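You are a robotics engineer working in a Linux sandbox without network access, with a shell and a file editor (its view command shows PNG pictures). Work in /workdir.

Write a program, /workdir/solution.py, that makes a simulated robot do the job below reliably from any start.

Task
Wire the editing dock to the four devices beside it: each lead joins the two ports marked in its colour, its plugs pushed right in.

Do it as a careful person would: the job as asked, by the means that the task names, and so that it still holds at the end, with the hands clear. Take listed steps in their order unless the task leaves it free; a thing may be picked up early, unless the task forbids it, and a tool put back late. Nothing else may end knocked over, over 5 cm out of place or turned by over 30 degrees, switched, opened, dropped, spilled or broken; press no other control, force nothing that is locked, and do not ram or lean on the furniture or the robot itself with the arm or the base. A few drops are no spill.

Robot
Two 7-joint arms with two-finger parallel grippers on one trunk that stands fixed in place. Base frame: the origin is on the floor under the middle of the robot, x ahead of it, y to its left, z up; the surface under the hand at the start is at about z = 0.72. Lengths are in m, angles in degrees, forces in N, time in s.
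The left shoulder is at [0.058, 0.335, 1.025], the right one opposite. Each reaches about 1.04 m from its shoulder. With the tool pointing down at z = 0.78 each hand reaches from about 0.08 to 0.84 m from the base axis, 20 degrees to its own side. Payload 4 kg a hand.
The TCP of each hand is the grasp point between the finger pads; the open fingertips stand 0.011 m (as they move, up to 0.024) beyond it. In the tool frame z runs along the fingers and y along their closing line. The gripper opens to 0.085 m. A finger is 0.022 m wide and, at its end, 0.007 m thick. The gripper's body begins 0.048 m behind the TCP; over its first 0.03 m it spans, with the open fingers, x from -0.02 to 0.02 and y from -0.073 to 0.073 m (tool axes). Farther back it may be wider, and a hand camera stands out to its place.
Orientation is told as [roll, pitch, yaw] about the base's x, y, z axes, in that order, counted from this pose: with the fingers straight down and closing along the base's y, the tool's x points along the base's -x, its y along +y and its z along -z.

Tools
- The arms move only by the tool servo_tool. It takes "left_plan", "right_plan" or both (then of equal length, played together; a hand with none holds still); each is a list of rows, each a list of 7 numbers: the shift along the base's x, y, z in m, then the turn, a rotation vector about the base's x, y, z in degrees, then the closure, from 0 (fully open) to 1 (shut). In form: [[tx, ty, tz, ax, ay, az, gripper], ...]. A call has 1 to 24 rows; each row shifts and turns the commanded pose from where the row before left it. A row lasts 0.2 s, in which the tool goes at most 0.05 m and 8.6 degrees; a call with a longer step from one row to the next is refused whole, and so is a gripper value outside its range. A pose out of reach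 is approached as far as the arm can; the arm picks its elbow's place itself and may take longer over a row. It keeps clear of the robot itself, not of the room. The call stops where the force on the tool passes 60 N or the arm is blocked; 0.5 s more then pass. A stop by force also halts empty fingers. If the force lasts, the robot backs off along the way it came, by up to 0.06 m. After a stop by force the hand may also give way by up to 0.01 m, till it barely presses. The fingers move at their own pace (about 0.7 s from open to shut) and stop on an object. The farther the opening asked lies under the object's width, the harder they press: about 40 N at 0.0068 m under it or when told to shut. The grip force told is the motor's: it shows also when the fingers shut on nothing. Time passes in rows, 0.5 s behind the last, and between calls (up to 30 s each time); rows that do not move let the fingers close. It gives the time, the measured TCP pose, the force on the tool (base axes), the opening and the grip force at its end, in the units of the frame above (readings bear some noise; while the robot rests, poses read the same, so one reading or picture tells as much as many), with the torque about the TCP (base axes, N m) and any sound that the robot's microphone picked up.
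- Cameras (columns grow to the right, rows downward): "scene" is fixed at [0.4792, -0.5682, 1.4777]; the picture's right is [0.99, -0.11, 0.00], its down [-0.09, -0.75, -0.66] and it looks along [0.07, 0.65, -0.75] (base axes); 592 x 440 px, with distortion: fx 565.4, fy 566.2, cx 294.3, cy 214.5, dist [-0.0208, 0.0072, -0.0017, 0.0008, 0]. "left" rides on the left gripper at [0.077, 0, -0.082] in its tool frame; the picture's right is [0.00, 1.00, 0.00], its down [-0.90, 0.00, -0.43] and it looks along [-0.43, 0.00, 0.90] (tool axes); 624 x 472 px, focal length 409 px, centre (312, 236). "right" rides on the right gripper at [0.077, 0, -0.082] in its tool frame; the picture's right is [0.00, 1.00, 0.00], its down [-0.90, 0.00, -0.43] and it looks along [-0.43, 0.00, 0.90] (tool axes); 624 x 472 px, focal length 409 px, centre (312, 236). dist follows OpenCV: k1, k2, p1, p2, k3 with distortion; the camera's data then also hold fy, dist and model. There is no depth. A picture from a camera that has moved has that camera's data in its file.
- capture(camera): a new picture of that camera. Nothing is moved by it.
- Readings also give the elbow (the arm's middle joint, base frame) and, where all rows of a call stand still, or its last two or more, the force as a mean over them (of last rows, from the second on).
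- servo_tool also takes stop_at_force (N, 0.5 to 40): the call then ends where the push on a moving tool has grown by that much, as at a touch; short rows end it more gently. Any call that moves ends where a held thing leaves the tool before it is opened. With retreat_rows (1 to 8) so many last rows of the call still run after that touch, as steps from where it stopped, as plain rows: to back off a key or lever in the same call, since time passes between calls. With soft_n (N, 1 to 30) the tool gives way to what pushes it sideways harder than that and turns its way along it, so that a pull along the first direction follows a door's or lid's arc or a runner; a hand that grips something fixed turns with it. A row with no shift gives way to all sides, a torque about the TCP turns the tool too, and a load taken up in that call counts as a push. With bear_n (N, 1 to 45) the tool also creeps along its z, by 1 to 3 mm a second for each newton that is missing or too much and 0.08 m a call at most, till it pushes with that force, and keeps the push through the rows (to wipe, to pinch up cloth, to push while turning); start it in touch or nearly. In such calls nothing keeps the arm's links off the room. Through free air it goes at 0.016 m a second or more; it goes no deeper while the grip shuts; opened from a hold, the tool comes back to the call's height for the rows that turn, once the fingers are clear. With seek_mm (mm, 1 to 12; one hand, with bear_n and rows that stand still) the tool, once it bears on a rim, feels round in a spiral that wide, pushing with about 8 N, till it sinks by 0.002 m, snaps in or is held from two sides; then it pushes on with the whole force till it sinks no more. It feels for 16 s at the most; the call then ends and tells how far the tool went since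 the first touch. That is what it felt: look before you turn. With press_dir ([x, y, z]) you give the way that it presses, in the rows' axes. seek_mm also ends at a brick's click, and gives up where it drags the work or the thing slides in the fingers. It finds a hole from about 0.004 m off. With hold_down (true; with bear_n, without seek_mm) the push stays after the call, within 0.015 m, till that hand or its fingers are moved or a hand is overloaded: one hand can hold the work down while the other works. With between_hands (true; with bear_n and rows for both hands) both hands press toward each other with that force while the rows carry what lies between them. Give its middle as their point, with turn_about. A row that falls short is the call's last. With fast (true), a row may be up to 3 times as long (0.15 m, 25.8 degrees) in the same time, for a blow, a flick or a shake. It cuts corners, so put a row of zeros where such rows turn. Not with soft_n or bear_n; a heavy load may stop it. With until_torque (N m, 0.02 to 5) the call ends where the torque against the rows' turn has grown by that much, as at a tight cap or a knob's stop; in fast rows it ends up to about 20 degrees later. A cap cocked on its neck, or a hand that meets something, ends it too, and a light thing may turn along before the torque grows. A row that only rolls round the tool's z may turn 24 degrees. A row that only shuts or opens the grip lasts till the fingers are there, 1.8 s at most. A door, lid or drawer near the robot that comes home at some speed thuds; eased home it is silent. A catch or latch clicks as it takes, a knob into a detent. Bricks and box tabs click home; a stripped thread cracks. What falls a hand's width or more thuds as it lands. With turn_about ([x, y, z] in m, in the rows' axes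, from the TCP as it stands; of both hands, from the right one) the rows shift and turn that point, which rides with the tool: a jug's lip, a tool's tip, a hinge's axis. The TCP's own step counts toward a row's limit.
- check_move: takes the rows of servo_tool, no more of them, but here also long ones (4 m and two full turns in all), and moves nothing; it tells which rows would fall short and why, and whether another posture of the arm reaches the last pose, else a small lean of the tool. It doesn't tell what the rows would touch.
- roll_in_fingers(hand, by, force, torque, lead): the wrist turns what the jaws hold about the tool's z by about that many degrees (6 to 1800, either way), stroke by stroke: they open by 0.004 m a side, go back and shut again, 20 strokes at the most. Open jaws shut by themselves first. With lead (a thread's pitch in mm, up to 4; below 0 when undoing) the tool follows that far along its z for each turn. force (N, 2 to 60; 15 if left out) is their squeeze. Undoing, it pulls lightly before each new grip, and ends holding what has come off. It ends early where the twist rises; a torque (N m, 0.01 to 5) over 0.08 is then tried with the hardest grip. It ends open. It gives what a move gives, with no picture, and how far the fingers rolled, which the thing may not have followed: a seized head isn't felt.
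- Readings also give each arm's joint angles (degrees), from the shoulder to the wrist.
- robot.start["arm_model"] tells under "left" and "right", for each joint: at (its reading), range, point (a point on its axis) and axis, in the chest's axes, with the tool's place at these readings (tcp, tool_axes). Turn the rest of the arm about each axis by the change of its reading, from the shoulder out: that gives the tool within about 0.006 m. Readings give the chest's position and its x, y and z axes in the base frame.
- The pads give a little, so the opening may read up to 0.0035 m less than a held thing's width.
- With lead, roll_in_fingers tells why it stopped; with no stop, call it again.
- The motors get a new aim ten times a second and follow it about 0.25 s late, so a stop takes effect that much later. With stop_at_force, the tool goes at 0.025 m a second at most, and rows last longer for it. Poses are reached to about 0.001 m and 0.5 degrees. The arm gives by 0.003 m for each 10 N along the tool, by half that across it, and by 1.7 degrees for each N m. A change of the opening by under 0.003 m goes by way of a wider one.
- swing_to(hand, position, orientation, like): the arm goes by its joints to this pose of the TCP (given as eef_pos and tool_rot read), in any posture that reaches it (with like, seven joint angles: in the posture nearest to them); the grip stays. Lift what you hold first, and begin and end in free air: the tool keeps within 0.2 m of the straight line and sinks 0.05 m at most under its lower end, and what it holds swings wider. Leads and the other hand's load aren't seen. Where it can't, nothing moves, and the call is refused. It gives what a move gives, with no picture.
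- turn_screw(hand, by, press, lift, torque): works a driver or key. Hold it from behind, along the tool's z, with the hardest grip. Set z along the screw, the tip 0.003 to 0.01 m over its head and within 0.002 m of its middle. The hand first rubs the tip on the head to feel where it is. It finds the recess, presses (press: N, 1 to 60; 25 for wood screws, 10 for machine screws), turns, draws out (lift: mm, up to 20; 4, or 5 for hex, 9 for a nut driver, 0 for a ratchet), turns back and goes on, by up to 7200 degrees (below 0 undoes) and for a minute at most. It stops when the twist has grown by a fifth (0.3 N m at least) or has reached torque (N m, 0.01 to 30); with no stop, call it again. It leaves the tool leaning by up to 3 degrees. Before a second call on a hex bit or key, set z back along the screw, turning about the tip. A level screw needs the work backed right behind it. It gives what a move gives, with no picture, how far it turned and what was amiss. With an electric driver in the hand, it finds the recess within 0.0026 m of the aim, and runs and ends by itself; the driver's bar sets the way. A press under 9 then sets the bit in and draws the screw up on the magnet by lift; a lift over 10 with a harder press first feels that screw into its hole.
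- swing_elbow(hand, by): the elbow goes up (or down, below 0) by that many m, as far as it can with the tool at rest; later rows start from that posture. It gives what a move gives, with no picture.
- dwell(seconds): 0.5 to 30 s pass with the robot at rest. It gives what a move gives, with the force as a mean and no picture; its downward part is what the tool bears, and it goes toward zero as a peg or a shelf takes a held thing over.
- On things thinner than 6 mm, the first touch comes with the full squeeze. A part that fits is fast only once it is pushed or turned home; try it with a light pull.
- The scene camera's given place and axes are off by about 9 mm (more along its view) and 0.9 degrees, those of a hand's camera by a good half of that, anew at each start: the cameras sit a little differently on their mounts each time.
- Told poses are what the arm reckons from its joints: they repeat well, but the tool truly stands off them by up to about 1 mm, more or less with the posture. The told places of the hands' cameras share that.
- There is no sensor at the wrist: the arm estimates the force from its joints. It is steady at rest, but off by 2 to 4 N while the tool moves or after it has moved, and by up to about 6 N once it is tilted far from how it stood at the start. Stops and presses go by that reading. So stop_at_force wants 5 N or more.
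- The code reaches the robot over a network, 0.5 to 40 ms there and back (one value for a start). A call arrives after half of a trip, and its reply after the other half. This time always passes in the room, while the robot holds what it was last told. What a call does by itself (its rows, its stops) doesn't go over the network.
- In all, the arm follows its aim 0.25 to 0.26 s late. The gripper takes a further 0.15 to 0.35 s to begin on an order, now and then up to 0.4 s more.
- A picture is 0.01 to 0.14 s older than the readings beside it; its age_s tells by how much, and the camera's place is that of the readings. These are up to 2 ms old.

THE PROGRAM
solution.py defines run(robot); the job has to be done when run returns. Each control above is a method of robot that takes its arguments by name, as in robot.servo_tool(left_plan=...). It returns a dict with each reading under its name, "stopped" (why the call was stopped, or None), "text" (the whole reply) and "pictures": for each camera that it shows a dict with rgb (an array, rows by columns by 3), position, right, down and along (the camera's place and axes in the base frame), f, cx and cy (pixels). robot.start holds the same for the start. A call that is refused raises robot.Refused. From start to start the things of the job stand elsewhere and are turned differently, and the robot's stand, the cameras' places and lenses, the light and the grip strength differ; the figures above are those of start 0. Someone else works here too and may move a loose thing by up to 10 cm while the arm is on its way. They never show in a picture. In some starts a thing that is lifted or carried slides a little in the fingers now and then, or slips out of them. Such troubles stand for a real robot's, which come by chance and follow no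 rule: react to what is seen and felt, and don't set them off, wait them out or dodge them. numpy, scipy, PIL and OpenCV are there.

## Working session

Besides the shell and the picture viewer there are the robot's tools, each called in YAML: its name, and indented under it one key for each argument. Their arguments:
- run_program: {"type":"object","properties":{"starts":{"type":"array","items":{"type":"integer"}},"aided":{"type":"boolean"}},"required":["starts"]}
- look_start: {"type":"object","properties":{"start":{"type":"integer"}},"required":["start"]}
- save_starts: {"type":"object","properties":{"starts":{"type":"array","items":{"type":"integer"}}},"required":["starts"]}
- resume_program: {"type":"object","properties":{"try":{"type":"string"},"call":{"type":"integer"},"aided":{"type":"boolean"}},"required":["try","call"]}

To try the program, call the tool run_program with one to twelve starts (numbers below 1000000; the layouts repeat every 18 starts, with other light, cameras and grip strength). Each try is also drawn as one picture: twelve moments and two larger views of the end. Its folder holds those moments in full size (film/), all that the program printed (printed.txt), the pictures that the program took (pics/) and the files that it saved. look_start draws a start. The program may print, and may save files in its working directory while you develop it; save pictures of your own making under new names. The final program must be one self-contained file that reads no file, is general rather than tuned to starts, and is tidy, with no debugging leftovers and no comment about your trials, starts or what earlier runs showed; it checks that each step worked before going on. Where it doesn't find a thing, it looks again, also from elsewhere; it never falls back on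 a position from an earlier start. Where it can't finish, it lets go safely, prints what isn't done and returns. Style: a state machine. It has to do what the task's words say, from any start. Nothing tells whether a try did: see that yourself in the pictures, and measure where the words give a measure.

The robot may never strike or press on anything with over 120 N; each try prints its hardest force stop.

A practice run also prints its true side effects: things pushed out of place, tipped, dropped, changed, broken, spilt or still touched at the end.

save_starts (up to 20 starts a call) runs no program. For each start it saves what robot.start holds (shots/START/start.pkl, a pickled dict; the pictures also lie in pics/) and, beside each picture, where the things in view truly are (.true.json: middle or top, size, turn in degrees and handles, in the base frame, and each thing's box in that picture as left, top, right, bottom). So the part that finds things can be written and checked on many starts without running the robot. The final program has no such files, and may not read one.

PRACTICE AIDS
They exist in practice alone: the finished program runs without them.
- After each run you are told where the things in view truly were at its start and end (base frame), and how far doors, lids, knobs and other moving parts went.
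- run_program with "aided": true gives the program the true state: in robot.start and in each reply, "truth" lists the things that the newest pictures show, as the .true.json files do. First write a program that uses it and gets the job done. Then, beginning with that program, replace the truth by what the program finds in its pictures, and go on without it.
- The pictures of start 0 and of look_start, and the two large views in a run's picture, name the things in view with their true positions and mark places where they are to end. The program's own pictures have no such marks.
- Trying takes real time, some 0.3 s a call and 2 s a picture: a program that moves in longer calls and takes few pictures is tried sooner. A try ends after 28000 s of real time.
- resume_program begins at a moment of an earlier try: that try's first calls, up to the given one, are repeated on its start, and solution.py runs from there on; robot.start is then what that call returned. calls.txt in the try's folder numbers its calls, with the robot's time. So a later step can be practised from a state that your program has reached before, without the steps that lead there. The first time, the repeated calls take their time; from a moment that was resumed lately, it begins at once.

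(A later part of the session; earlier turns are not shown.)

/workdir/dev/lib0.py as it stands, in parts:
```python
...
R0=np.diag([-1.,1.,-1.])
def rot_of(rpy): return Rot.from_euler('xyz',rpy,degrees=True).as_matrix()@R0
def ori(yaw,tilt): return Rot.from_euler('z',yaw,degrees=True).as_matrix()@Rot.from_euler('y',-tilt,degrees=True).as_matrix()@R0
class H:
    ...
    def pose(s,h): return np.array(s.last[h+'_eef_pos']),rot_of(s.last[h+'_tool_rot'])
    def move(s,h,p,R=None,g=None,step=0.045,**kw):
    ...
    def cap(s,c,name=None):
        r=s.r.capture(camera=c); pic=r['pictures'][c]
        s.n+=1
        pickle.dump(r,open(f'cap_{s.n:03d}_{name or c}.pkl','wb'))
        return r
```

View /workdir/view/a.png

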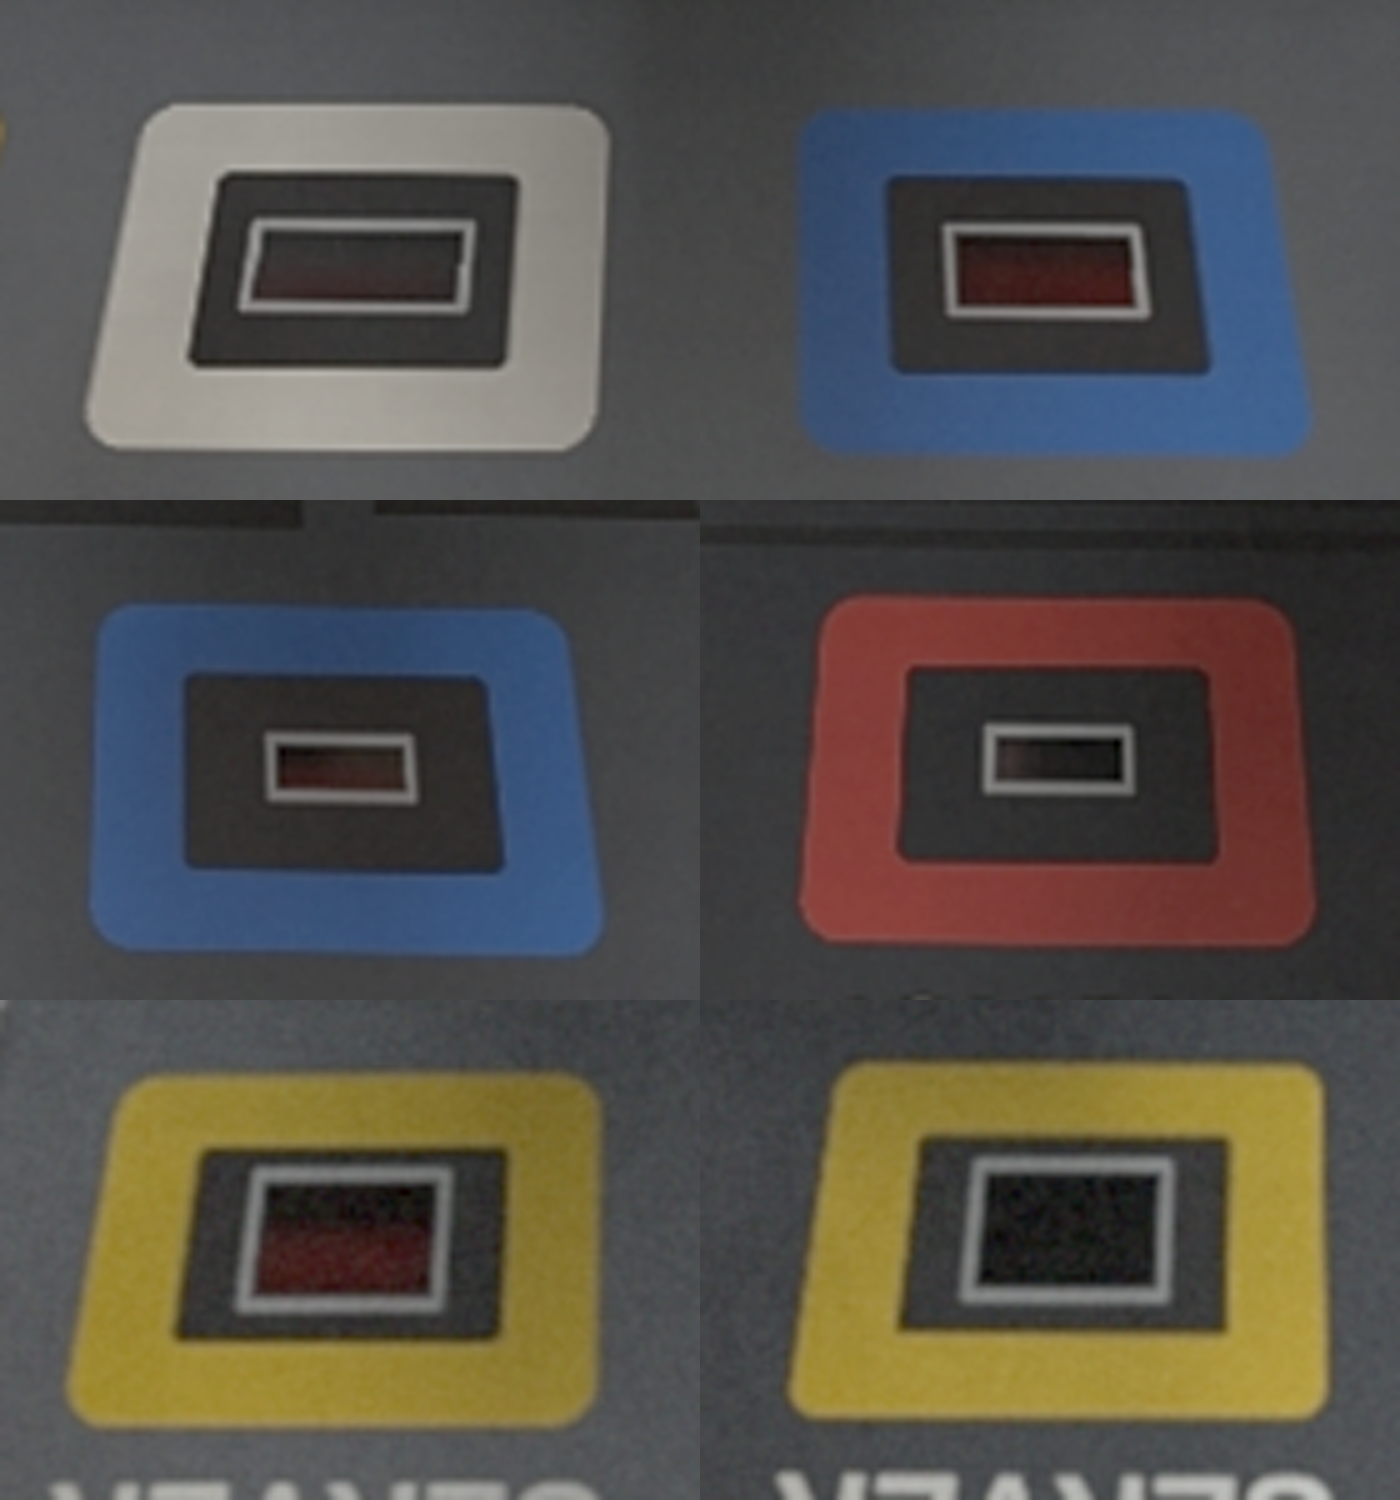

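```bash
cd /workdir; python3 - <<'E'
s=open('dev/lib0.py').read()
s=s.replace("pickle.dump(r,open","r=dict(r); r['read']={k:v for k,v in s.last.items() if k!='pictures'}\n        pickle.dump(r,open")
s=s.replace("def ori(yaw,tilt): return Rot.from_euler('z',yaw,degrees=True).as_matrix()@Rot.from_euler('y',-tilt,degrees=True).as_matrix()@R0","def ori(yaw,tilt,roll=0): return Rot.from_euler('ZYX',[yaw,-tilt,roll],degrees=True).as_matrix()@R0")
open('dev/lib0.py','w').write(s)
E
cat dev/lib0.py > solution.py; cat >> solution.py <<'E'
def run(robot):
    h=H(robot)
    T=robot.start['truth']
    b=[t for t in T if t['name']=='dock board'][0]
    yaw=b['yaw']+90; a=np.radians(yaw)
    ex=np.array([np.cos(a),np.sin(a),0]); ey=np.array([-ex[1],ex[0],0]); c=np.array([*b['centre'][:2],0.731])
    def P(x,y,z): return c+x*ex+y*ey+[0,0,z]
    def look(hand,tgt,dist,yw,tilt,roll=0,off=8):
        R=ori(yaw+yw,tilt,roll)
        ang=np.radians(25.5+off)
        d=R@np.array([-np.sin(ang),0,np.cos(ang)])
        cam=tgt-d*dist
        p=cam-R@np.array([0.077,0,-0.082])
        print('tcp local',(p-c)@ex,(p-c)@ey,p[2]-c[2])
        h.move(hand,p,R); h.cap(hand)
    h.move('right',P(-0.2,-0.42,0.3),ori(yaw,0))
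    h.g['left']=0.0
    for hand,sg in (('left',1),('right',-1)):
        for y in (0,0.2*sg):
            t=P(0.05,y,0.03)
            look(hand,t,0.32,0,20,off=0)
            look(hand,t,0.22,0,30,off=0)
            look(hand,t,0.20,30,25,off=-5)
            look(hand,t,0.20,-30,25,off=-5)
            look(hand,t,0.20,0,35,15,off=-10)
            look(hand,t,0.20,0,15,-15,off=10)
            look(hand,t,0.18,0,15,0,off=12)
        for y in (0.02*sg,0.06*sg,0.15*sg,0.27*sg):
            look(hand,P(0.05,y,0.03),0.16,0,20,off=10)
        for x,y in ((-0.1,0.22*sg),(-0.025,0.22*sg)):
            t=P(x,y,0.005)
            look(hand,t+[0,0,0.06],0.17,0,0,off=0)
            look(hand,t,0.17,0,0,off=-10)
            look(hand,t,0.16,45*sg,10,off=0)
            look(hand,t,0.16,90*sg,15,off=0)
            look(hand,t,0.18,90*sg,-10,off=-10)
        h.move(hand,P(-0.1,0.2*sg,0.2),ori(yaw,0))
        for g in (0.5,0.65,0.75,0.85,1.0,0.0):
            h.move(hand,h.pose(hand)[0],g=g); h.last=robot.dwell(seconds=1); print(g,h.last[hand+'_grip_width']); h.cap(hand)
        h.move(hand,P(-0.2,0.42*sg,0.3),ori(yaw,0))
    print(robot.check_move(left_plan=[[0,0,0,0,0,-120,0],[0.5,0,0,0,0,0,0]]))
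    print(robot.check_move(left_plan=[[0,0,0,0,0,-120,0]]))
    print(robot.check_move(left_plan=[[0,0,0,0,0,20,0]]))
E
```

```text
(no output)
```

run_program:
  starts: [0]
  aided: true

```text
start 0: the program ran to its end; ended at 141 s after 156 calls; force stops 0; side effects: none; picture: runs/004_start0/film.png
truly, at the start (base frame, m): red lead middle [0.64, 0.059, 0.733]; red plug middle [0.652, -0.162, 0.736], turned -177.0 degrees; red plug middle [0.628, 0.277, 0.735], turned 3.0 degrees; blue lead middle [0.568, 0.055, 0.733]; blue plug middle [0.58, -0.165, 0.736], turned -177.0 degrees; blue plug middle [0.556, 0.273, 0.735], turned 3.0 degrees; white lead middle [0.679, 0.0, 0.734]; white plug middle [0.667, 0.218, 0.736], turned 3.0 degrees; white plug middle [0.691, -0.219, 0.736], turned -177.0 degrees; yellow lead middle [0.607, -0.004, 0.734]; yellow plug middle [0.595, 0.218, 0.737], turned 3.0 degrees; yellow plug middle [0.62, -0.226, 0.737], turned -177.0 degrees; dock board middle [0.684, 0.03, 0.788], turned -87.0 degrees
truly, at the end (base frame, m): red lead middle [0.643, 0.057, 0.733]; red plug middle [0.656, -0.163, 0.736], turned -177.0 degrees; red plug middle [0.629, 0.275, 0.735], turned 4.0 degrees; blue lead middle [0.571, 0.053, 0.733]; blue plug middle [0.584, -0.167, 0.736], turned -177.0 degrees; blue plug middle [0.557, 0.271, 0.735], turned 4.0 degrees; white lead middle [0.682, -0.002, 0.734]; white plug middle [0.669, 0.217, 0.736], turned 4.0 degrees; white plug middle [0.695, -0.22, 0.736], turned -177.0 degrees; yellow lead middle [0.611, -0.006, 0.734]; yellow plug middle [0.597, 0.216, 0.737], turned 4.0 degrees; yellow plug middle [0.624, -0.228, 0.737], turned -177.0 degrees
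77.0, 'tilt': 90, 'foot_top_z': [0.731, 0.742]}, {'name': 'yellow lead', 'centre': [0.611, -0.006, 0.734], 'corners': [[0.623, -0.205, 0.737], [0.623, -0.205, 0.737], [0.598, 0.193, 0.737], [0.598, 0.193, 0.737]], 'top_z': 0.737}, {'name': 'yellow plug', 'centre': [0.597, 0.216, 0.737], 'size': [0.015, 0.013, 0.051], 'yaw': 4.0, 'tilt': 90, 'foot_top_z': [0.731, 0.744]}, {'name': 'yellow plug', 'centre': [0.624, -0.228, 0.737], 'size': [0.015, 0.013, 0.051], 'yaw': -177.0, 'tilt': 90, 'foot_top_z': [0.731, 0.744]}], 'pictures': {}}
{'stopped': None, 'text': 'every row is in reach', 'every row is in reach': '', 'truth': [{'name': 'red lead', 'centre': [0.643, 0.057, 0.733], 'corners': [[0.655, -0.14, 0.736], [0.655, -0.14, 0.736], [0.63, 0.255, 0.735], [0.63, 0.255, 0.735]], 'top_z': 0.736}, {'name': 'red plug', 'centre': [0.656, -0.163, 0.736], 'size': [0.017, 0.01, 0.049], 'yaw': -177.0, 'tilt': 90, 'foot_top_z': [0.731, 0.741]}, {'name': 'red plug', 'centre': [0.629, 0.275, 0.735], 'size': [0.014, 0.009, 0.044], 'yaw': 4.0, 'tilt': 90, 'foot_top_z': [0.731, 0.74]}, {'name': 'blue lead', 'centre': [0.571, 0.053, 0.733], 'corners': [[0.583, -0.145, 0.736], [0.583, -0.145, 0.736], [0.558, 0.25, 0.735], [0.558, 0.25, 0.735]], 'top_z': 0.736}, {'name': 'blue plug', 'centre': [0.584, -0.167, 0.736], 'size': [0.017, 0.01, 0.049], 'yaw': -177.0, 'tilt': 90, 'foot_top_z': [0.731, 0.741]}, {'name': 'blue plug', 'centre': [0.557, 0.271, 0.735], 'size': [0.014, 0.009, 0.044], 'yaw': 4.0, 'tilt': 90, 'foot_top_z': [0.731, 0.74]}, {'name': 'white lead', 'centre': [0.682, -0.002, 0.734], 'corners': [[0.694, -0.196, 0.736], [0.694, -0.196, 0.736], [0.67, 0.193, 0.736], [0.67, 0.193, 0.736]], 'top_z': 0.736}, {'name': 'white plug', 'centre': [0.669, 0.217, 0.736], 'size': [0.021, 0.011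, 0.051], 'yaw': 4.0, 'tilt': 90, 'foot_top_z': [0.731, 0.742]}, {'name': 'white plug', 'centre': [0.695, -0.22, 0.736], 'size': [0.021, 0.011, 0.051], 'yaw': -177.0, 'tilt': 90, 'foot_top_z': [0.731, 0.742]}, {'name': 'yellow lead', 'centre': [0.611, -0.006, 0.734], 'corners': [[0.623, -0.205, 0.737], [0.623, -0.205, 0.737], [0.598, 0.193, 0.737], [0.598, 0.193, 0.737]], 'top_z': 0.737}, {'name': 'yellow plug', 'centre': [0.597, 0.216, 0.737], 'size': [0.015, 0.013, 0.051], 'yaw': 4.0, 'tilt': 90, 'foot_top_z': [0.731, 0.744]}, {'name': 'yellow plug', 'centre': [0.624, -0.228, 0.737], 'size': [0.015, 0.013, 0.051], 'yaw': -177.0, 'tilt': 90, 'foot_top_z': [0.731, 0.744]}], 'pictures': {}}
```

```bash
cd /workdir; cut -c1-420 runs/004_start0/printed.txt | grep -v "^{" | paste - - | cut -c1-230 | sed 's/\(\.[0-9]\{4\}\)[0-9]*/\1/g' | head -80;  grep "^{" runs/004_start0/printed.txt | cut -c1-900; python3 -c "
import pickle,glob
for f in sorted(glob.glob('runs/004_start0/cap*.pkl')):
    r=pickle.load(open(f,'rb'))
    print(f[-14:],[(t['name'][:7],t['centre'][:2]) for t in r['truth'] if 'lead' in t['name']][:2])
"
```

```text
right [ 0.5063 -0.3999  1.031 ] -> [0.5059, -0.4005, 1.031] [0.4, -0.1, 2.9] [-0.2, 0.3, -0.1] None []	tcp local -0.0778 4.5510e-18 0.2035
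left [0.6063 0.0259 0.9346] -> [0.606, 0.0262, 0.9347] [0.0, -19.6, 3.3] [0.8, -0.1, 0.6] None []	tcp local -0.0236 7.3470e-18 0.1220
left [0.6604 0.0288 0.8531] -> [0.6628, 0.0302, 0.8525] [-0.1, -30.5, 2.6] [2.7, -1.2, -1.0] None []	tcp local 0.0169 -0.0191 0.1284
left [0.7019 0.0118 0.8594] -> [0.6999, 0.0103, 0.8618] [0.2, -24.7, 33.0] [0.2, 0.7, 0.7] None []	tcp local 0.0169 0.0191 0.1284
left [0.6999 0.05   0.8594] -> [0.7002, 0.0502, 0.858] [0.1, -25.2, -26.7] [0.6, 1.5, 0.2] None []	tcp local 0.0079 -0.0286 0.1311
left [0.6934 0.0018 0.8621] -> [0.6938, 0.002, 0.8619] [14.5, -35.0, 3.3] [2.4, 0.2, 0.1] None []	tcp local -0.0080 0.0209 0.0952
left [0.6749 0.0505 0.8263] -> [0.6747, 0.0503, 0.8268] [-14.6, -15.4, 2.6] [0.7, 0.1, -1.4] None []	tcp local 0.0027 -1.8464e-18 0.0803
left [0.6868 0.0301 0.8113] -> [0.6866, 0.0309, 0.8105] [-0.3, -14.6, 3.0] [2.1, -0.3, 0.6] None []	tcp local -0.0778 0.1999 0.2035
left [0.5958 0.2257 0.9346] -> [0.596, 0.2249, 0.935] [-0.1, -20.2, 3.0] [1.2, -0.6, 0.9] None []	tcp local -0.0236 0.2 0.1220
left [0.6499 0.2285 0.8531] -> [0.6494, 0.2278, 0.8534] [0.1, -30.0, 3.0] [2.7, -0.2, -0.3] None []	tcp local 0.0169 0.1808 0.1284
left [0.6914 0.2115 0.8594] -> [0.6919, 0.2122, 0.8584] [0.0, -24.8, 33.2] [2.2, 1.9, -0.7] None []	tcp local 0.0169 0.2191 0.1284
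left [0.6894 0.2497 0.8594] -> [0.69, 0.2498, 0.8606] [-0.2, -25.3, -26.9] [2.0, 0.2, -0.4] None []	tcp local 0.0079 0.1713 0.1311
left [0.683  0.2015 0.8621] -> [0.6832, 0.2035, 0.8621] [14.9, -34.9, 3.2] [1.8, 1.3, -1.3] None []	tcp local -0.0080 0.2209 0.0952
left [0.6644 0.2502 0.8263] -> [0.6637, 0.2482, 0.8256] [-14.5, -15.2, 2.8] [-0.2, 1.0, -1.1] None []	tcp local 0.0027 0.2 0.0803
left [0.6763 0.2299 0.8113] -> [0.6757, 0.2295, 0.8114] [-0.3, -14.7, 2.7] [1.5, 1.2, 0.7] None []	tcp local 0.0185 0.0199 0.0699
left [0.7015 0.0509 0.8009] -> [0.7013, 0.0521, 0.801] [0.0, -20.0, 3.4] [0.3, 0.1, -1.3] None []	tcp local 0.0185 0.0600 0.0699
left [0.6994 0.0909 0.8009] -> [0.7009, 0.0884, 0.8015] [-0.1, -20.2, 2.8] [1.4, 1.5, 0.4] None []	tcp local 0.0185 0.1499 0.0699
left [0.6947 0.1808 0.8009] -> [0.6941, 0.1824, 0.8008] [-0.1, -20.3, 2.8] [2.3, 1.0, 0.8] None []	tcp local 0.0185 0.27 0.0699
left [0.6884 0.3006 0.8009] -> [0.688, 0.3001, 0.8008] [0.0, -19.7, 3.3] [0.4, -0.4, 0.9] None []	tcp local -0.0961 0.22 0.1364
left [0.5764 0.2447 0.8674] -> [0.5767, 0.2449, 0.8676] [0.3, -0.2, 3.2] [1.0, -0.2, 0.4] None []	tcp local -0.0684 0.2199 0.0868
left [0.6041 0.2461 0.8178] -> [0.6043, 0.2467, 0.8172] [-0.1, 0.3, 2.6] [0.4, -0.1, 2.8] None []	tcp local -0.1020 0.2179 0.0678
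left [0.5707 0.2424 0.7989] -> [0.5708, 0.2432, 0.7983] [0.0, -10.3, 48.3] [0.1, 1.1, 1.2] None []	tcp local -0.0999 0.2116 0.0673
left [0.5731 0.2362 0.7984] -> [0.5724, 0.2348, 0.7982] [-0.2, -14.8, 92.9] [1.5, 1.9, 0.3] None []	tcp local -0.0999 0.2643 0.0900
left [0.5703 0.2887 0.821 ] -> [0.571, 0.288, 0.8209] [0.0, 10.1, 93.1] [1.5, -0.1, 0.5] None []	tcp local -0.0211 0.22 0.1364
left [0.6513 0.2486 0.8674] -> [0.6509, 0.2496, 0.8684] [0.2, -0.2, 2.7] [0.6, 1.0, 0.5] None []	tcp local 0.0065 0.22 0.0868
left [0.679  0.25   0.8178] -> [0.6794, 0.2501, 0.8186] [0.2, -0.1, 3.4] [2.0, 1.0, -0.3] None []	tcp local -0.0270 0.2179 0.0678
left [0.6456 0.2463 0.7989] -> [0.6455, 0.2469, 0.7987] [-0.4, -9.9, 48.1] [1.6, 0.4, 1.1] None []	tcp local -0.0250 0.2116 0.0673
left [0.648  0.2401 0.7984] -> [0.648, 0.2396, 0.7976] [0.4, -15.0, 92.9] [2.2, -0.1, 1.0] None []	tcp local -0.0250 0.2643 0.0900
left [0.6452 0.2927 0.821 ] -> [0.6453, 0.2933, 0.8215] [-0.5, 9.9, 92.7] [-1.4, -0.3, 1.2] None []	left [0.5737 0.2245 0.931 ] -> [0.5728, 0.2236, 0.9305] [0.3, 0.3, 3.0] [2.0, 1.0, 0.2] None []
left [0.5728 0.2236 0.9305] -> [0.5728, 0.2236, 0.9305] [0.3, 0.3, 3.0] [2.2, 0.1, -0.5] None []	0.5 0.0429
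left [0.5728 0.2236 0.9305] -> [0.5728, 0.2236, 0.9305] [0.3, 0.3, 3.0] [1.8, 0.1, -1.0] None []	0.65 0.03
left [0.5728 0.2236 0.9305] -> [0.5728, 0.2236, 0.9305] [0.3, 0.3, 3.0] [1.5, 0.5, -0.6] None []	0.75 0.0207
left [0.5728 0.2236 0.9305] -> [0.5728, 0.2236, 0.9305] [0.3, 0.3, 3.0] [1.3, 0.8, -0.7] None []	0.85 0.0129
left [0.5728 0.2236 0.9305] -> [0.5728, 0.2236, 0.9305] [0.3, 0.3, 3.0] [2.0, 0.8, -0.2] None []	1.0 0.0
left [0.5728 0.2236 0.9305] -> [0.5728, 0.2237, 0.9305] [0.3, 0.3, 3.0] [1.4, 1.0, 0.0] None []	0.0 0.0849
left [0.4623 0.439  1.031 ] -> [0.4624, 0.4391, 1.0301] [-0.3, 0.0, 2.9] [2.0, 0.9, 1.1] None []	tcp local -0.0778 4.5510e-18 0.2035
right [0.6063 0.0259 0.9346] -> [0.6056, 0.0254, 0.9349] [-0.3, -20.1, 3.4] [0.9, 1.5, 1.2] None []	tcp local -0.0236 7.3470e-18 0.1220
right [0.6604 0.0288 0.8531] -> [0.6619, 0.0283, 0.8543] [0.0, -29.8, 2.8] [-0.2, 1.6, 0.2] None []	tcp local 0.0169 -0.0191 0.1284
right [0.7019 0.0118 0.8594] -> [0.7009, 0.0132, 0.8584] [0.5, -25.3, 32.8] [1.3, 0.7, 0.2] None []	tcp local 0.0169 0.0191 0.1284
right [0.6999 0.05   0.8594] -> [0.7006, 0.0487, 0.8588] [-0.3, -25.0, -26.9] [0.0, 2.0, -1.5] None []	tcp local 0.0079 -0.0286 0.1311
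right [0.6934 0.0018 0.8621] -> [0.6925, 0.0028, 0.863] [15.1, -34.9, 3.3] [1.1, 1.9, -0.6] None []	tcp local -0.0080 0.0209 0.0952
right [0.6749 0.0505 0.8263] -> [0.6752, 0.05, 0.8259] [-15.3, -14.9, 2.9] [0.7, 1.4, -0.8] None []	tcp local 0.0027 -1.8464e-18 0.0803
right [0.6868 0.0301 0.8113] -> [0.6868, 0.0308, 0.8105] [0.2, -15.0, 3.0] [0.4, 1.2, 0.8] None []	tcp local -0.0778 -0.1999 0.2035
right [ 0.6167 -0.1738  0.9346] -> [0.616, -0.1743, 0.935] [0.1, -20.0, 2.6] [0.9, 1.4, 0.8] None []	tcp local -0.0236 -0.1999 0.1220
right [ 0.6709 -0.171   0.8531] -> [0.6715, -0.1701, 0.8539] [-0.3, -30.0, 3.6] [1.2, 2.3, 0.2] None []	tcp local 0.0169 -0.2191 0.1284
right [ 0.7124 -0.1879  0.8594] -> [0.7125, -0.1885, 0.8599] [0.2, -25.1, 32.6] [0.3, 0.8, 0.8] None []	tcp local 0.0169 -0.1808 0.1284
right [ 0.7104 -0.1498  0.8594] -> [0.7035, -0.1455, 0.8563] [-0.1, -24.4, -26.1] [-12.7, 3.0, -3.5] None []	tcp local 0.0079 -0.2286 0.1311
right [ 0.7039 -0.1979  0.8621] -> [0.7116, -0.2024, 0.8651] [15.1, -35.3, 2.0] [1.0, 1.5, 0.0] None []	tcp local -0.0080 -0.1790 0.0952
right [ 0.6854 -0.1493  0.8263] -> [0.6851, -0.1504, 0.8263] [-14.9, -15.1, 2.8] [0.2, 2.3, -0.1] None []	tcp local 0.0027 -0.1999 0.0803
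right [ 0.6973 -0.1696  0.8113] -> [0.6968, -0.1676, 0.8109] [0.1, -15.2, 3.2] [1.1, 0.4, 0.4] None []	tcp local 0.0185 -0.0199 0.0699
right [0.7036 0.011  0.8009] -> [0.7029, 0.0104, 0.7998] [-0.1, -19.6, 3.0] [0.4, 2.4, 0.2] None []	tcp local 0.0185 -0.0599 0.0699
right [ 0.7057 -0.0289  0.8009] -> [0.7065, -0.0293, 0.8014] [-0.1, -20.3, 2.9] [0.3, 1.1, -0.2] None []	tcp local 0.0185 -0.1499 0.0699
right [ 0.7104 -0.1188  0.8009] -> [0.71, -0.1189, 0.8015] [0.3, -20.0, 3.2] [0.0, 0.3, 0.0] None []	tcp local 0.0185 -0.2699 0.0699
right [ 0.7166 -0.2387  0.8009] -> [0.7168, -0.2392, 0.8001] [0.1, -19.9, 2.8] [1.3, 0.9, 0.9] None []	tcp local -0.0961 -0.2199 0.1364
right [ 0.5995 -0.1947  0.8674] -> [0.5996, -0.1949, 0.8673] [-0.2, 0.0, 3.0] [-0.5, 1.3, 0.6] None []	tcp local -0.0684 -0.2199 0.0868
right [ 0.6272 -0.1933  0.8178] -> [0.6277, -0.1932, 0.8183] [-0.2, 0.1, 2.9] [1.3, 1.4, 0.7] None []	tcp local -0.1020 -0.2179 0.0678
right [ 0.5935 -0.193   0.7989] -> [0.5932, -0.1935, 0.7987] [0.4, -10.3, -42.1] [1.0, 0.5, -0.4] None []	tcp local -0.0999 -0.2116 0.0673
right [ 0.5952 -0.1866  0.7984] -> [0.5948, -0.1872, 0.7986] [-0.1, -14.7, -86.5] [-0.4, 0.5, 0.3] None []	tcp local -0.1000 -0.2643 0.0900
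right [ 0.598  -0.2392  0.821 ] -> [0.5981, -0.2384, 0.8206] [-0.2, 10.2, -87.1] [0.8, 0.9, 0.6] None []	tcp local -0.0211 -0.2199 0.1364
right [ 0.6744 -0.1908  0.8674] -> [0.6751, -0.1905, 0.8673] [-0.1, -0.1, 3.0] [0.0, 0.8, 0.2] None []	tcp local 0.0065 -0.2199 0.0868
right [ 0.7021 -0.1894  0.8178] -> [0.7022, -0.1896, 0.8181] [0.0, -0.1, 2.9] [0.9, 1.3, 1.0] None []	tcp local -0.0270 -0.2179 0.0678
right [ 0.6684 -0.1891  0.7989] -> [0.6689, -0.1896, 0.7999] [0.0, -10.0, -42.0] [-0.1, -0.2, 0.9] None []	tcp local -0.0250 -0.2116 0.0673
right [ 0.6701 -0.1827  0.7984] -> [0.6626, -0.1724, 0.7976] [1.2, -15.5, -85.8] [-15.2, 8.2, 3.7] None []	tcp local -0.0250 -0.2643 0.0900
right [ 0.6729 -0.2353  0.821 ] -> [0.6794, -0.2451, 0.8203] [-1.5, 10.5, -88.2] [0.8, 0.2, 1.8] None []	right [ 0.5946 -0.175   0.931 ] -> [0.595, -0.1759, 0.9312] [-0.4, -0.2, 3.0] [0.8, 0.6, 1.6] None []
right [ 0.595  -0.1759  0.9312] -> [0.5948, -0.1756, 0.931] [-0.4, -0.1, 3.0] [-0.9, -0.1, 1.5] None []	0.5 0.0423
right [ 0.5948 -0.1755  0.931 ] -> [0.5948, -0.1756, 0.931] [-0.4, -0.1, 3.0] [-0.4, -0.1, 1.5] None []	0.65 0.0303
right [ 0.5948 -0.1756  0.931 ] -> [0.5948, -0.1755, 0.931] [-0.4, -0.1, 3.0] [-0.5, 0.2, 1.6] None []	0.75 0.0213
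right [ 0.5948 -0.1755  0.931 ] -> [0.5948, -0.1756, 0.931] [-0.4, -0.1, 3.0] [-0.5, 0.1, 2.1] None []	0.85 0.0123
right [ 0.5948 -0.1756  0.931 ] -> [0.5948, -0.1755, 0.931] [-0.4, -0.1, 3.0] [-0.3, 0.2, 1.8] None []	1.0 0.0
right [ 0.5948 -0.1755  0.931 ] -> [0.5948, -0.1756, 0.931] [-0.4, -0.1, 3.0] [0.0, 0.3, 1.4] None []	0.0 0.0852
right [ 0.5063 -0.3999  1.031 ] -> [0.5052, -0.4003, 1.0313] [0.2, 0.1, 3.1] [0.0, 0.7, 0.2] None []	
{'stopped': None, 'text': 'left hand would fall short: row 1, 2 (row 1: joint 6, 7 at its end (1 is at the shoulder); short by 0.001 m and 73.0 degrees; no clear posture reaches the last pose from here)', 'left hand would fall short': 'row 1, 2 (row 1: joint 6, 7 at its end (1 is at the shoulder); short by 0.001 m and 73.0 degrees; no clear posture reaches the last pose from here)', 'truth': [{'name': 'red lead', 'centre': [0.643, 0.057, 0.733], 'corners': [[0.655, -0.14, 0.736], [0.655, -0.14, 0.736], [0.63, 0.255, 0.735], [0.63, 0.255, 0.735]], 'top_z': 0.736}, {'name': 'red plug', 'centre': [0.656, -0.163, 0.736], 'size': [0.017, 0.01, 0.049], 'yaw': -177.0, 'tilt': 90, 'foot_top_z': [0.731, 0.741]}, {'name': 'red plug', 'centre': [0.629, 0.275, 0.735], 'size': [0.014, 0.009, 0.044], 'yaw': 4.0, 'tilt': 90, 'foot_top_z': [0.731, 0.74]}, {'name': 'blue lead', 'centre': [0.571, 0.053, 0
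{'stopped': None, 'text': 'left hand would fall short: row 1 (row 1: joint 6, 7 at its end (1 is at the shoulder); short by 0.001 m and 73.0 degrees; another posture of the arm reaches the last pose)', 'left hand would fall short': 'row 1 (row 1: joint 6, 7 at its end (1 is at the shoulder); short by 0.001 m and 73.0 degrees; another posture of the arm reaches the last pose)', 'truth': [{'name': 'red lead', 'centre': [0.643, 0.057, 0.733], 'corners': [[0.655, -0.14, 0.736], [0.655, -0.14, 0.736], [0.63, 0.255, 0.735], [0.63, 0.255, 0.735]], 'top_z': 0.736}, {'name': 'red plug', 'centre': [0.656, -0.163, 0.736], 'size': [0.017, 0.01, 0.049], 'yaw': -177.0, 'tilt': 90, 'foot_top_z': [0.731, 0.741]}, {'name': 'red plug', 'centre': [0.629, 0.275, 0.735], 'size': [0.014, 0.009, 0.044], 'yaw': 4.0, 'tilt': 90, 'foot_top_z': [0.731, 0.74]}, {'name': 'blue lead', 'centre': [0.571, 0.053, 0.733],
{'stopped': None, 'text': 'every row is in reach', 'every row is in reach': '', 'truth': [{'name': 'red lead', 'centre': [0.643, 0.057, 0.733], 'corners': [[0.655, -0.14, 0.736], [0.655, -0.14, 0.736], [0.63, 0.255, 0.735], [0.63, 0.255, 0.735]], 'top_z': 0.736}, {'name': 'red plug', 'centre': [0.656, -0.163, 0.736], 'size': [0.017, 0.01, 0.049], 'yaw': -177.0, 'tilt': 90, 'foot_top_z': [0.731, 0.741]}, {'name': 'red plug', 'centre': [0.629, 0.275, 0.735], 'size': [0.014, 0.009, 0.044], 'yaw': 4.0, 'tilt': 90, 'foot_top_z': [0.731, 0.74]}, {'name': 'blue lead', 'centre': [0.571, 0.053, 0.733], 'corners': [[0.583, -0.145, 0.736], [0.583, -0.145, 0.736], [0.558, 0.25, 0.735], [0.558, 0.25, 0.735]], 'top_z': 0.736}, {'name': 'blue plug', 'centre': [0.584, -0.167, 0.736], 'size': [0.017, 0.01, 0.049], 'yaw': -177.0, 'tilt': 90, 'foot_top_z': [0.731, 0.741]}, {'name': 'blue plug', 'centre': [
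p_001_left.pkl [('red lea', [0.64, 0.059]), ('blue le', [0.568, 0.055])]
p_002_left.pkl [('red lea', [0.64, 0.059]), ('blue le', [0.568, 0.055])]
p_003_left.pkl [('red lea', [0.64, 0.059]), ('blue le', [0.568, 0.055])]
p_004_left.pkl [('red lea', [0.64, 0.059]), ('blue le', [0.568, 0.055])]
p_005_left.pkl [('red lea', [0.64, 0.059]), ('blue le', [0.568, 0.055])]
p_006_left.pkl [('red lea', [0.64, 0.059]), ('blue le', [0.568, 0.055])]
p_007_left.pkl [('red lea', [0.64, 0.059]), ('blue le', [0.568, 0.055])]
p_008_left.pkl [('red lea', [0.64, 0.059]), ('blue le', [0.568, 0.055])]
p_009_left.pkl [('red lea', [0.64, 0.059]), ('blue le', [0.568, 0.055])]
p_010_left.pkl [('red lea', [0.64, 0.059]), ('blue le', [0.568, 0.055])]
p_011_left.pkl [('red lea', [0.64, 0.059]), ('blue le', [0.568, 0.055])]
p_012_left.pkl [('red lea', [0.64, 0.059]), ('blue le', [0.568, 0.055])]
p_013_left.pkl [('red lea', [0.64, 0.059]), ('blue le', [0.568, 0.055])]
p_014_left.pkl [('red lea', [0.64, 0.059]), ('blue le', [0.568, 0.055])]
p_015_left.pkl [('red lea', [0.64, 0.059]), ('blue le', [0.568, 0.055])]
p_016_left.pkl [('red lea', [0.64, 0.059]), ('blue le', [0.568, 0.055])]
p_017_left.pkl [('red lea', [0.64, 0.059]), ('blue le', [0.568, 0.055])]
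p_018_left.pkl [('red lea', [0.64, 0.059]), ('blue le', [0.568, 0.055])]
p_019_left.pkl [('red lea', [0.64, 0.059]), ('blue le', [0.568, 0.055])]
p_020_left.pkl [('red lea', [0.64, 0.059]), ('blue le', [0.568, 0.055])]
p_021_left.pkl [('red lea', [0.64, 0.059]), ('blue le', [0.568, 0.055])]
p_022_left.pkl [('red lea', [0.64, 0.059]), ('blue le', [0.568, 0.055])]
p_023_left.pkl [('red lea', [0.64, 0.059]), ('blue le', [0.568, 0.055])]
p_024_left.pkl [('red lea', [0.64, 0.059]), ('blue le', [0.568, 0.055])]
p_025_left.pkl [('red lea', [0.64, 0.059]), ('blue le', [0.568, 0.055])]
p_026_left.pkl [('red lea', [0.64, 0.059]), ('blue le', [0.568, 0.055])]
p_027_left.pkl [('red lea', [0.64, 0.059]), ('blue le', [0.568, 0.055])]
p_028_left.pkl [('red lea', [0.64, 0.059]), ('blue le', [0.568, 0.055])]
p_029_left.pkl [('red lea', [0.64, 0.059]), ('blue le', [0.568, 0.055])]
p_030_left.pkl [('red lea', [0.64, 0.059]), ('blue le', [0.568, 0.055])]
p_031_left.pkl [('red lea', [0.64, 0.059]), ('blue le', [0.568, 0.055])]
p_032_left.pkl [('red lea', [0.64, 0.059]), ('blue le', [0.568, 0.055])]
p_033_left.pkl [('red lea', [0.64, 0.059]), ('blue le', [0.568, 0.055])]
p_034_left.pkl [('red lea', [0.64, 0.059]), ('blue le', [0.568, 0.055])]
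_035_right.pkl [('red lea', [0.64, 0.059]), ('blue le', [0.568, 0.055])]
_036_right.pkl [('red lea', [0.64, 0.059]), ('blue le', [0.568, 0.055])]
_037_right.pkl [('red lea', [0.64, 0.059]), ('blue le', [0.568, 0.055])]
_038_right.pkl [('red lea', [0.64, 0.059]), ('blue le', [0.568, 0.055])]
_039_right.pkl [('red lea', [0.64, 0.059]), ('blue le', [0.568, 0.055])]
_040_right.pkl [('red lea', [0.64, 0.059]), ('blue le', [0.568, 0.055])]
_041_right.pkl [('red lea', [0.64, 0.059]), ('blue le', [0.568, 0.055])]
_042_right.pkl [('red lea', [0.64, 0.059]), ('blue le', [0.568, 0.055])]
_043_right.pkl [('red lea', [0.64, 0.059]), ('blue le', [0.568, 0.055])]
_044_right.pkl [('red lea', [0.64, 0.059]), ('blue le', [0.568, 0.055])]
_045_right.pkl [('red lea', [0.64, 0.059]), ('blue le', [0.568, 0.055])]
_046_right.pkl [('red lea', [0.64, 0.059]), ('blue le', [0.568, 0.055])]
_047_right.pkl [('red lea', [0.64, 0.059]), ('blue le', [0.568, 0.055])]
_048_right.pkl [('red lea', [0.64, 0.059]), ('blue le', [0.568, 0.055])]
_049_right.pkl [('red lea', [0.64, 0.059]), ('blue le', [0.568, 0.055])]
_050_right.pkl [('red lea', [0.64, 0.059]), ('blue le', [0.568, 0.055])]
_051_right.pkl [('red lea', [0.64, 0.059]), ('blue le', [0.568, 0.055])]
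_052_right.pkl [('red lea', [0.64, 0.059]), ('blue le', [0.568, 0.055])]
_053_right.pkl [('red lea', [0.64, 0.059]), ('blue le', [0.568, 0.055])]
_054_right.pkl [('red lea', [0.64, 0.059]), ('blue le', [0.568, 0.055])]
_055_right.pkl [('red lea', [0.64, 0.059]), ('blue le', [0.568, 0.055])]
_056_right.pkl [('red lea', [0.64, 0.059]), ('blue le', [0.568, 0.055])]
_057_right.pkl [('red lea', [0.64, 0.059]), ('blue le', [0.568, 0.055])]
_058_right.pkl [('red lea', [0.64, 0.059]), ('blue le', [0.568, 0.055])]
_059_right.pkl [('red lea', [0.64, 0.059]), ('blue le', [0.568, 0.055])]
_060_right.pkl [('red lea', [0.64, 0.059]), ('blue le', [0.568, 0.055])]
_061_right.pkl [('red lea', [0.64, 0.059]), ('blue le', [0.568, 0.054])]
_062_right.pkl [('red lea', [0.643, 0.057]), ('blue le', [0.571, 0.053])]
_063_right.pkl [('red lea', [0.643, 0.057]), ('blue le', [0.571, 0.053])]
_064_right.pkl [('red lea', [0.643, 0.057]), ('blue le', [0.571, 0.053])]
_065_right.pkl [('red lea', [0.643, 0.057]), ('blue le', [0.571, 0.053])]
_066_right.pkl [('red lea', [0.643, 0.057]), ('blue le', [0.571, 0.053])]
_067_right.pkl [('red lea', [0.643, 0.057]), ('blue le', [0.571, 0.053])]
_068_right.pkl [('red lea', [0.643, 0.057]), ('blue le', [0.571, 0.053])]
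```

```bash
cd /workdir; python3 -c "
import cv2,glob,numpy as np,pickle
fs=sorted(glob.glob('runs/004_start0/cap*.pkl'))
def g(i):
    r=pickle.load(open(fs[i-1],'rb')); p=list(r['pictures'].values())[0]
    im=p['rgb'][:,:,::-1].copy(); cv2.putText(im,str(i),(10,30),0,1,(0,255,255),2); return im
ims=[g(i) for i in (1,2,3,5,19,22,23,30,32)]
cv2.imwrite('view/a.png',np.vstack([np.hstack(ims[i:i+3]) for i in range(0,len(ims),3)]))
"
```

```text
(no output)
```

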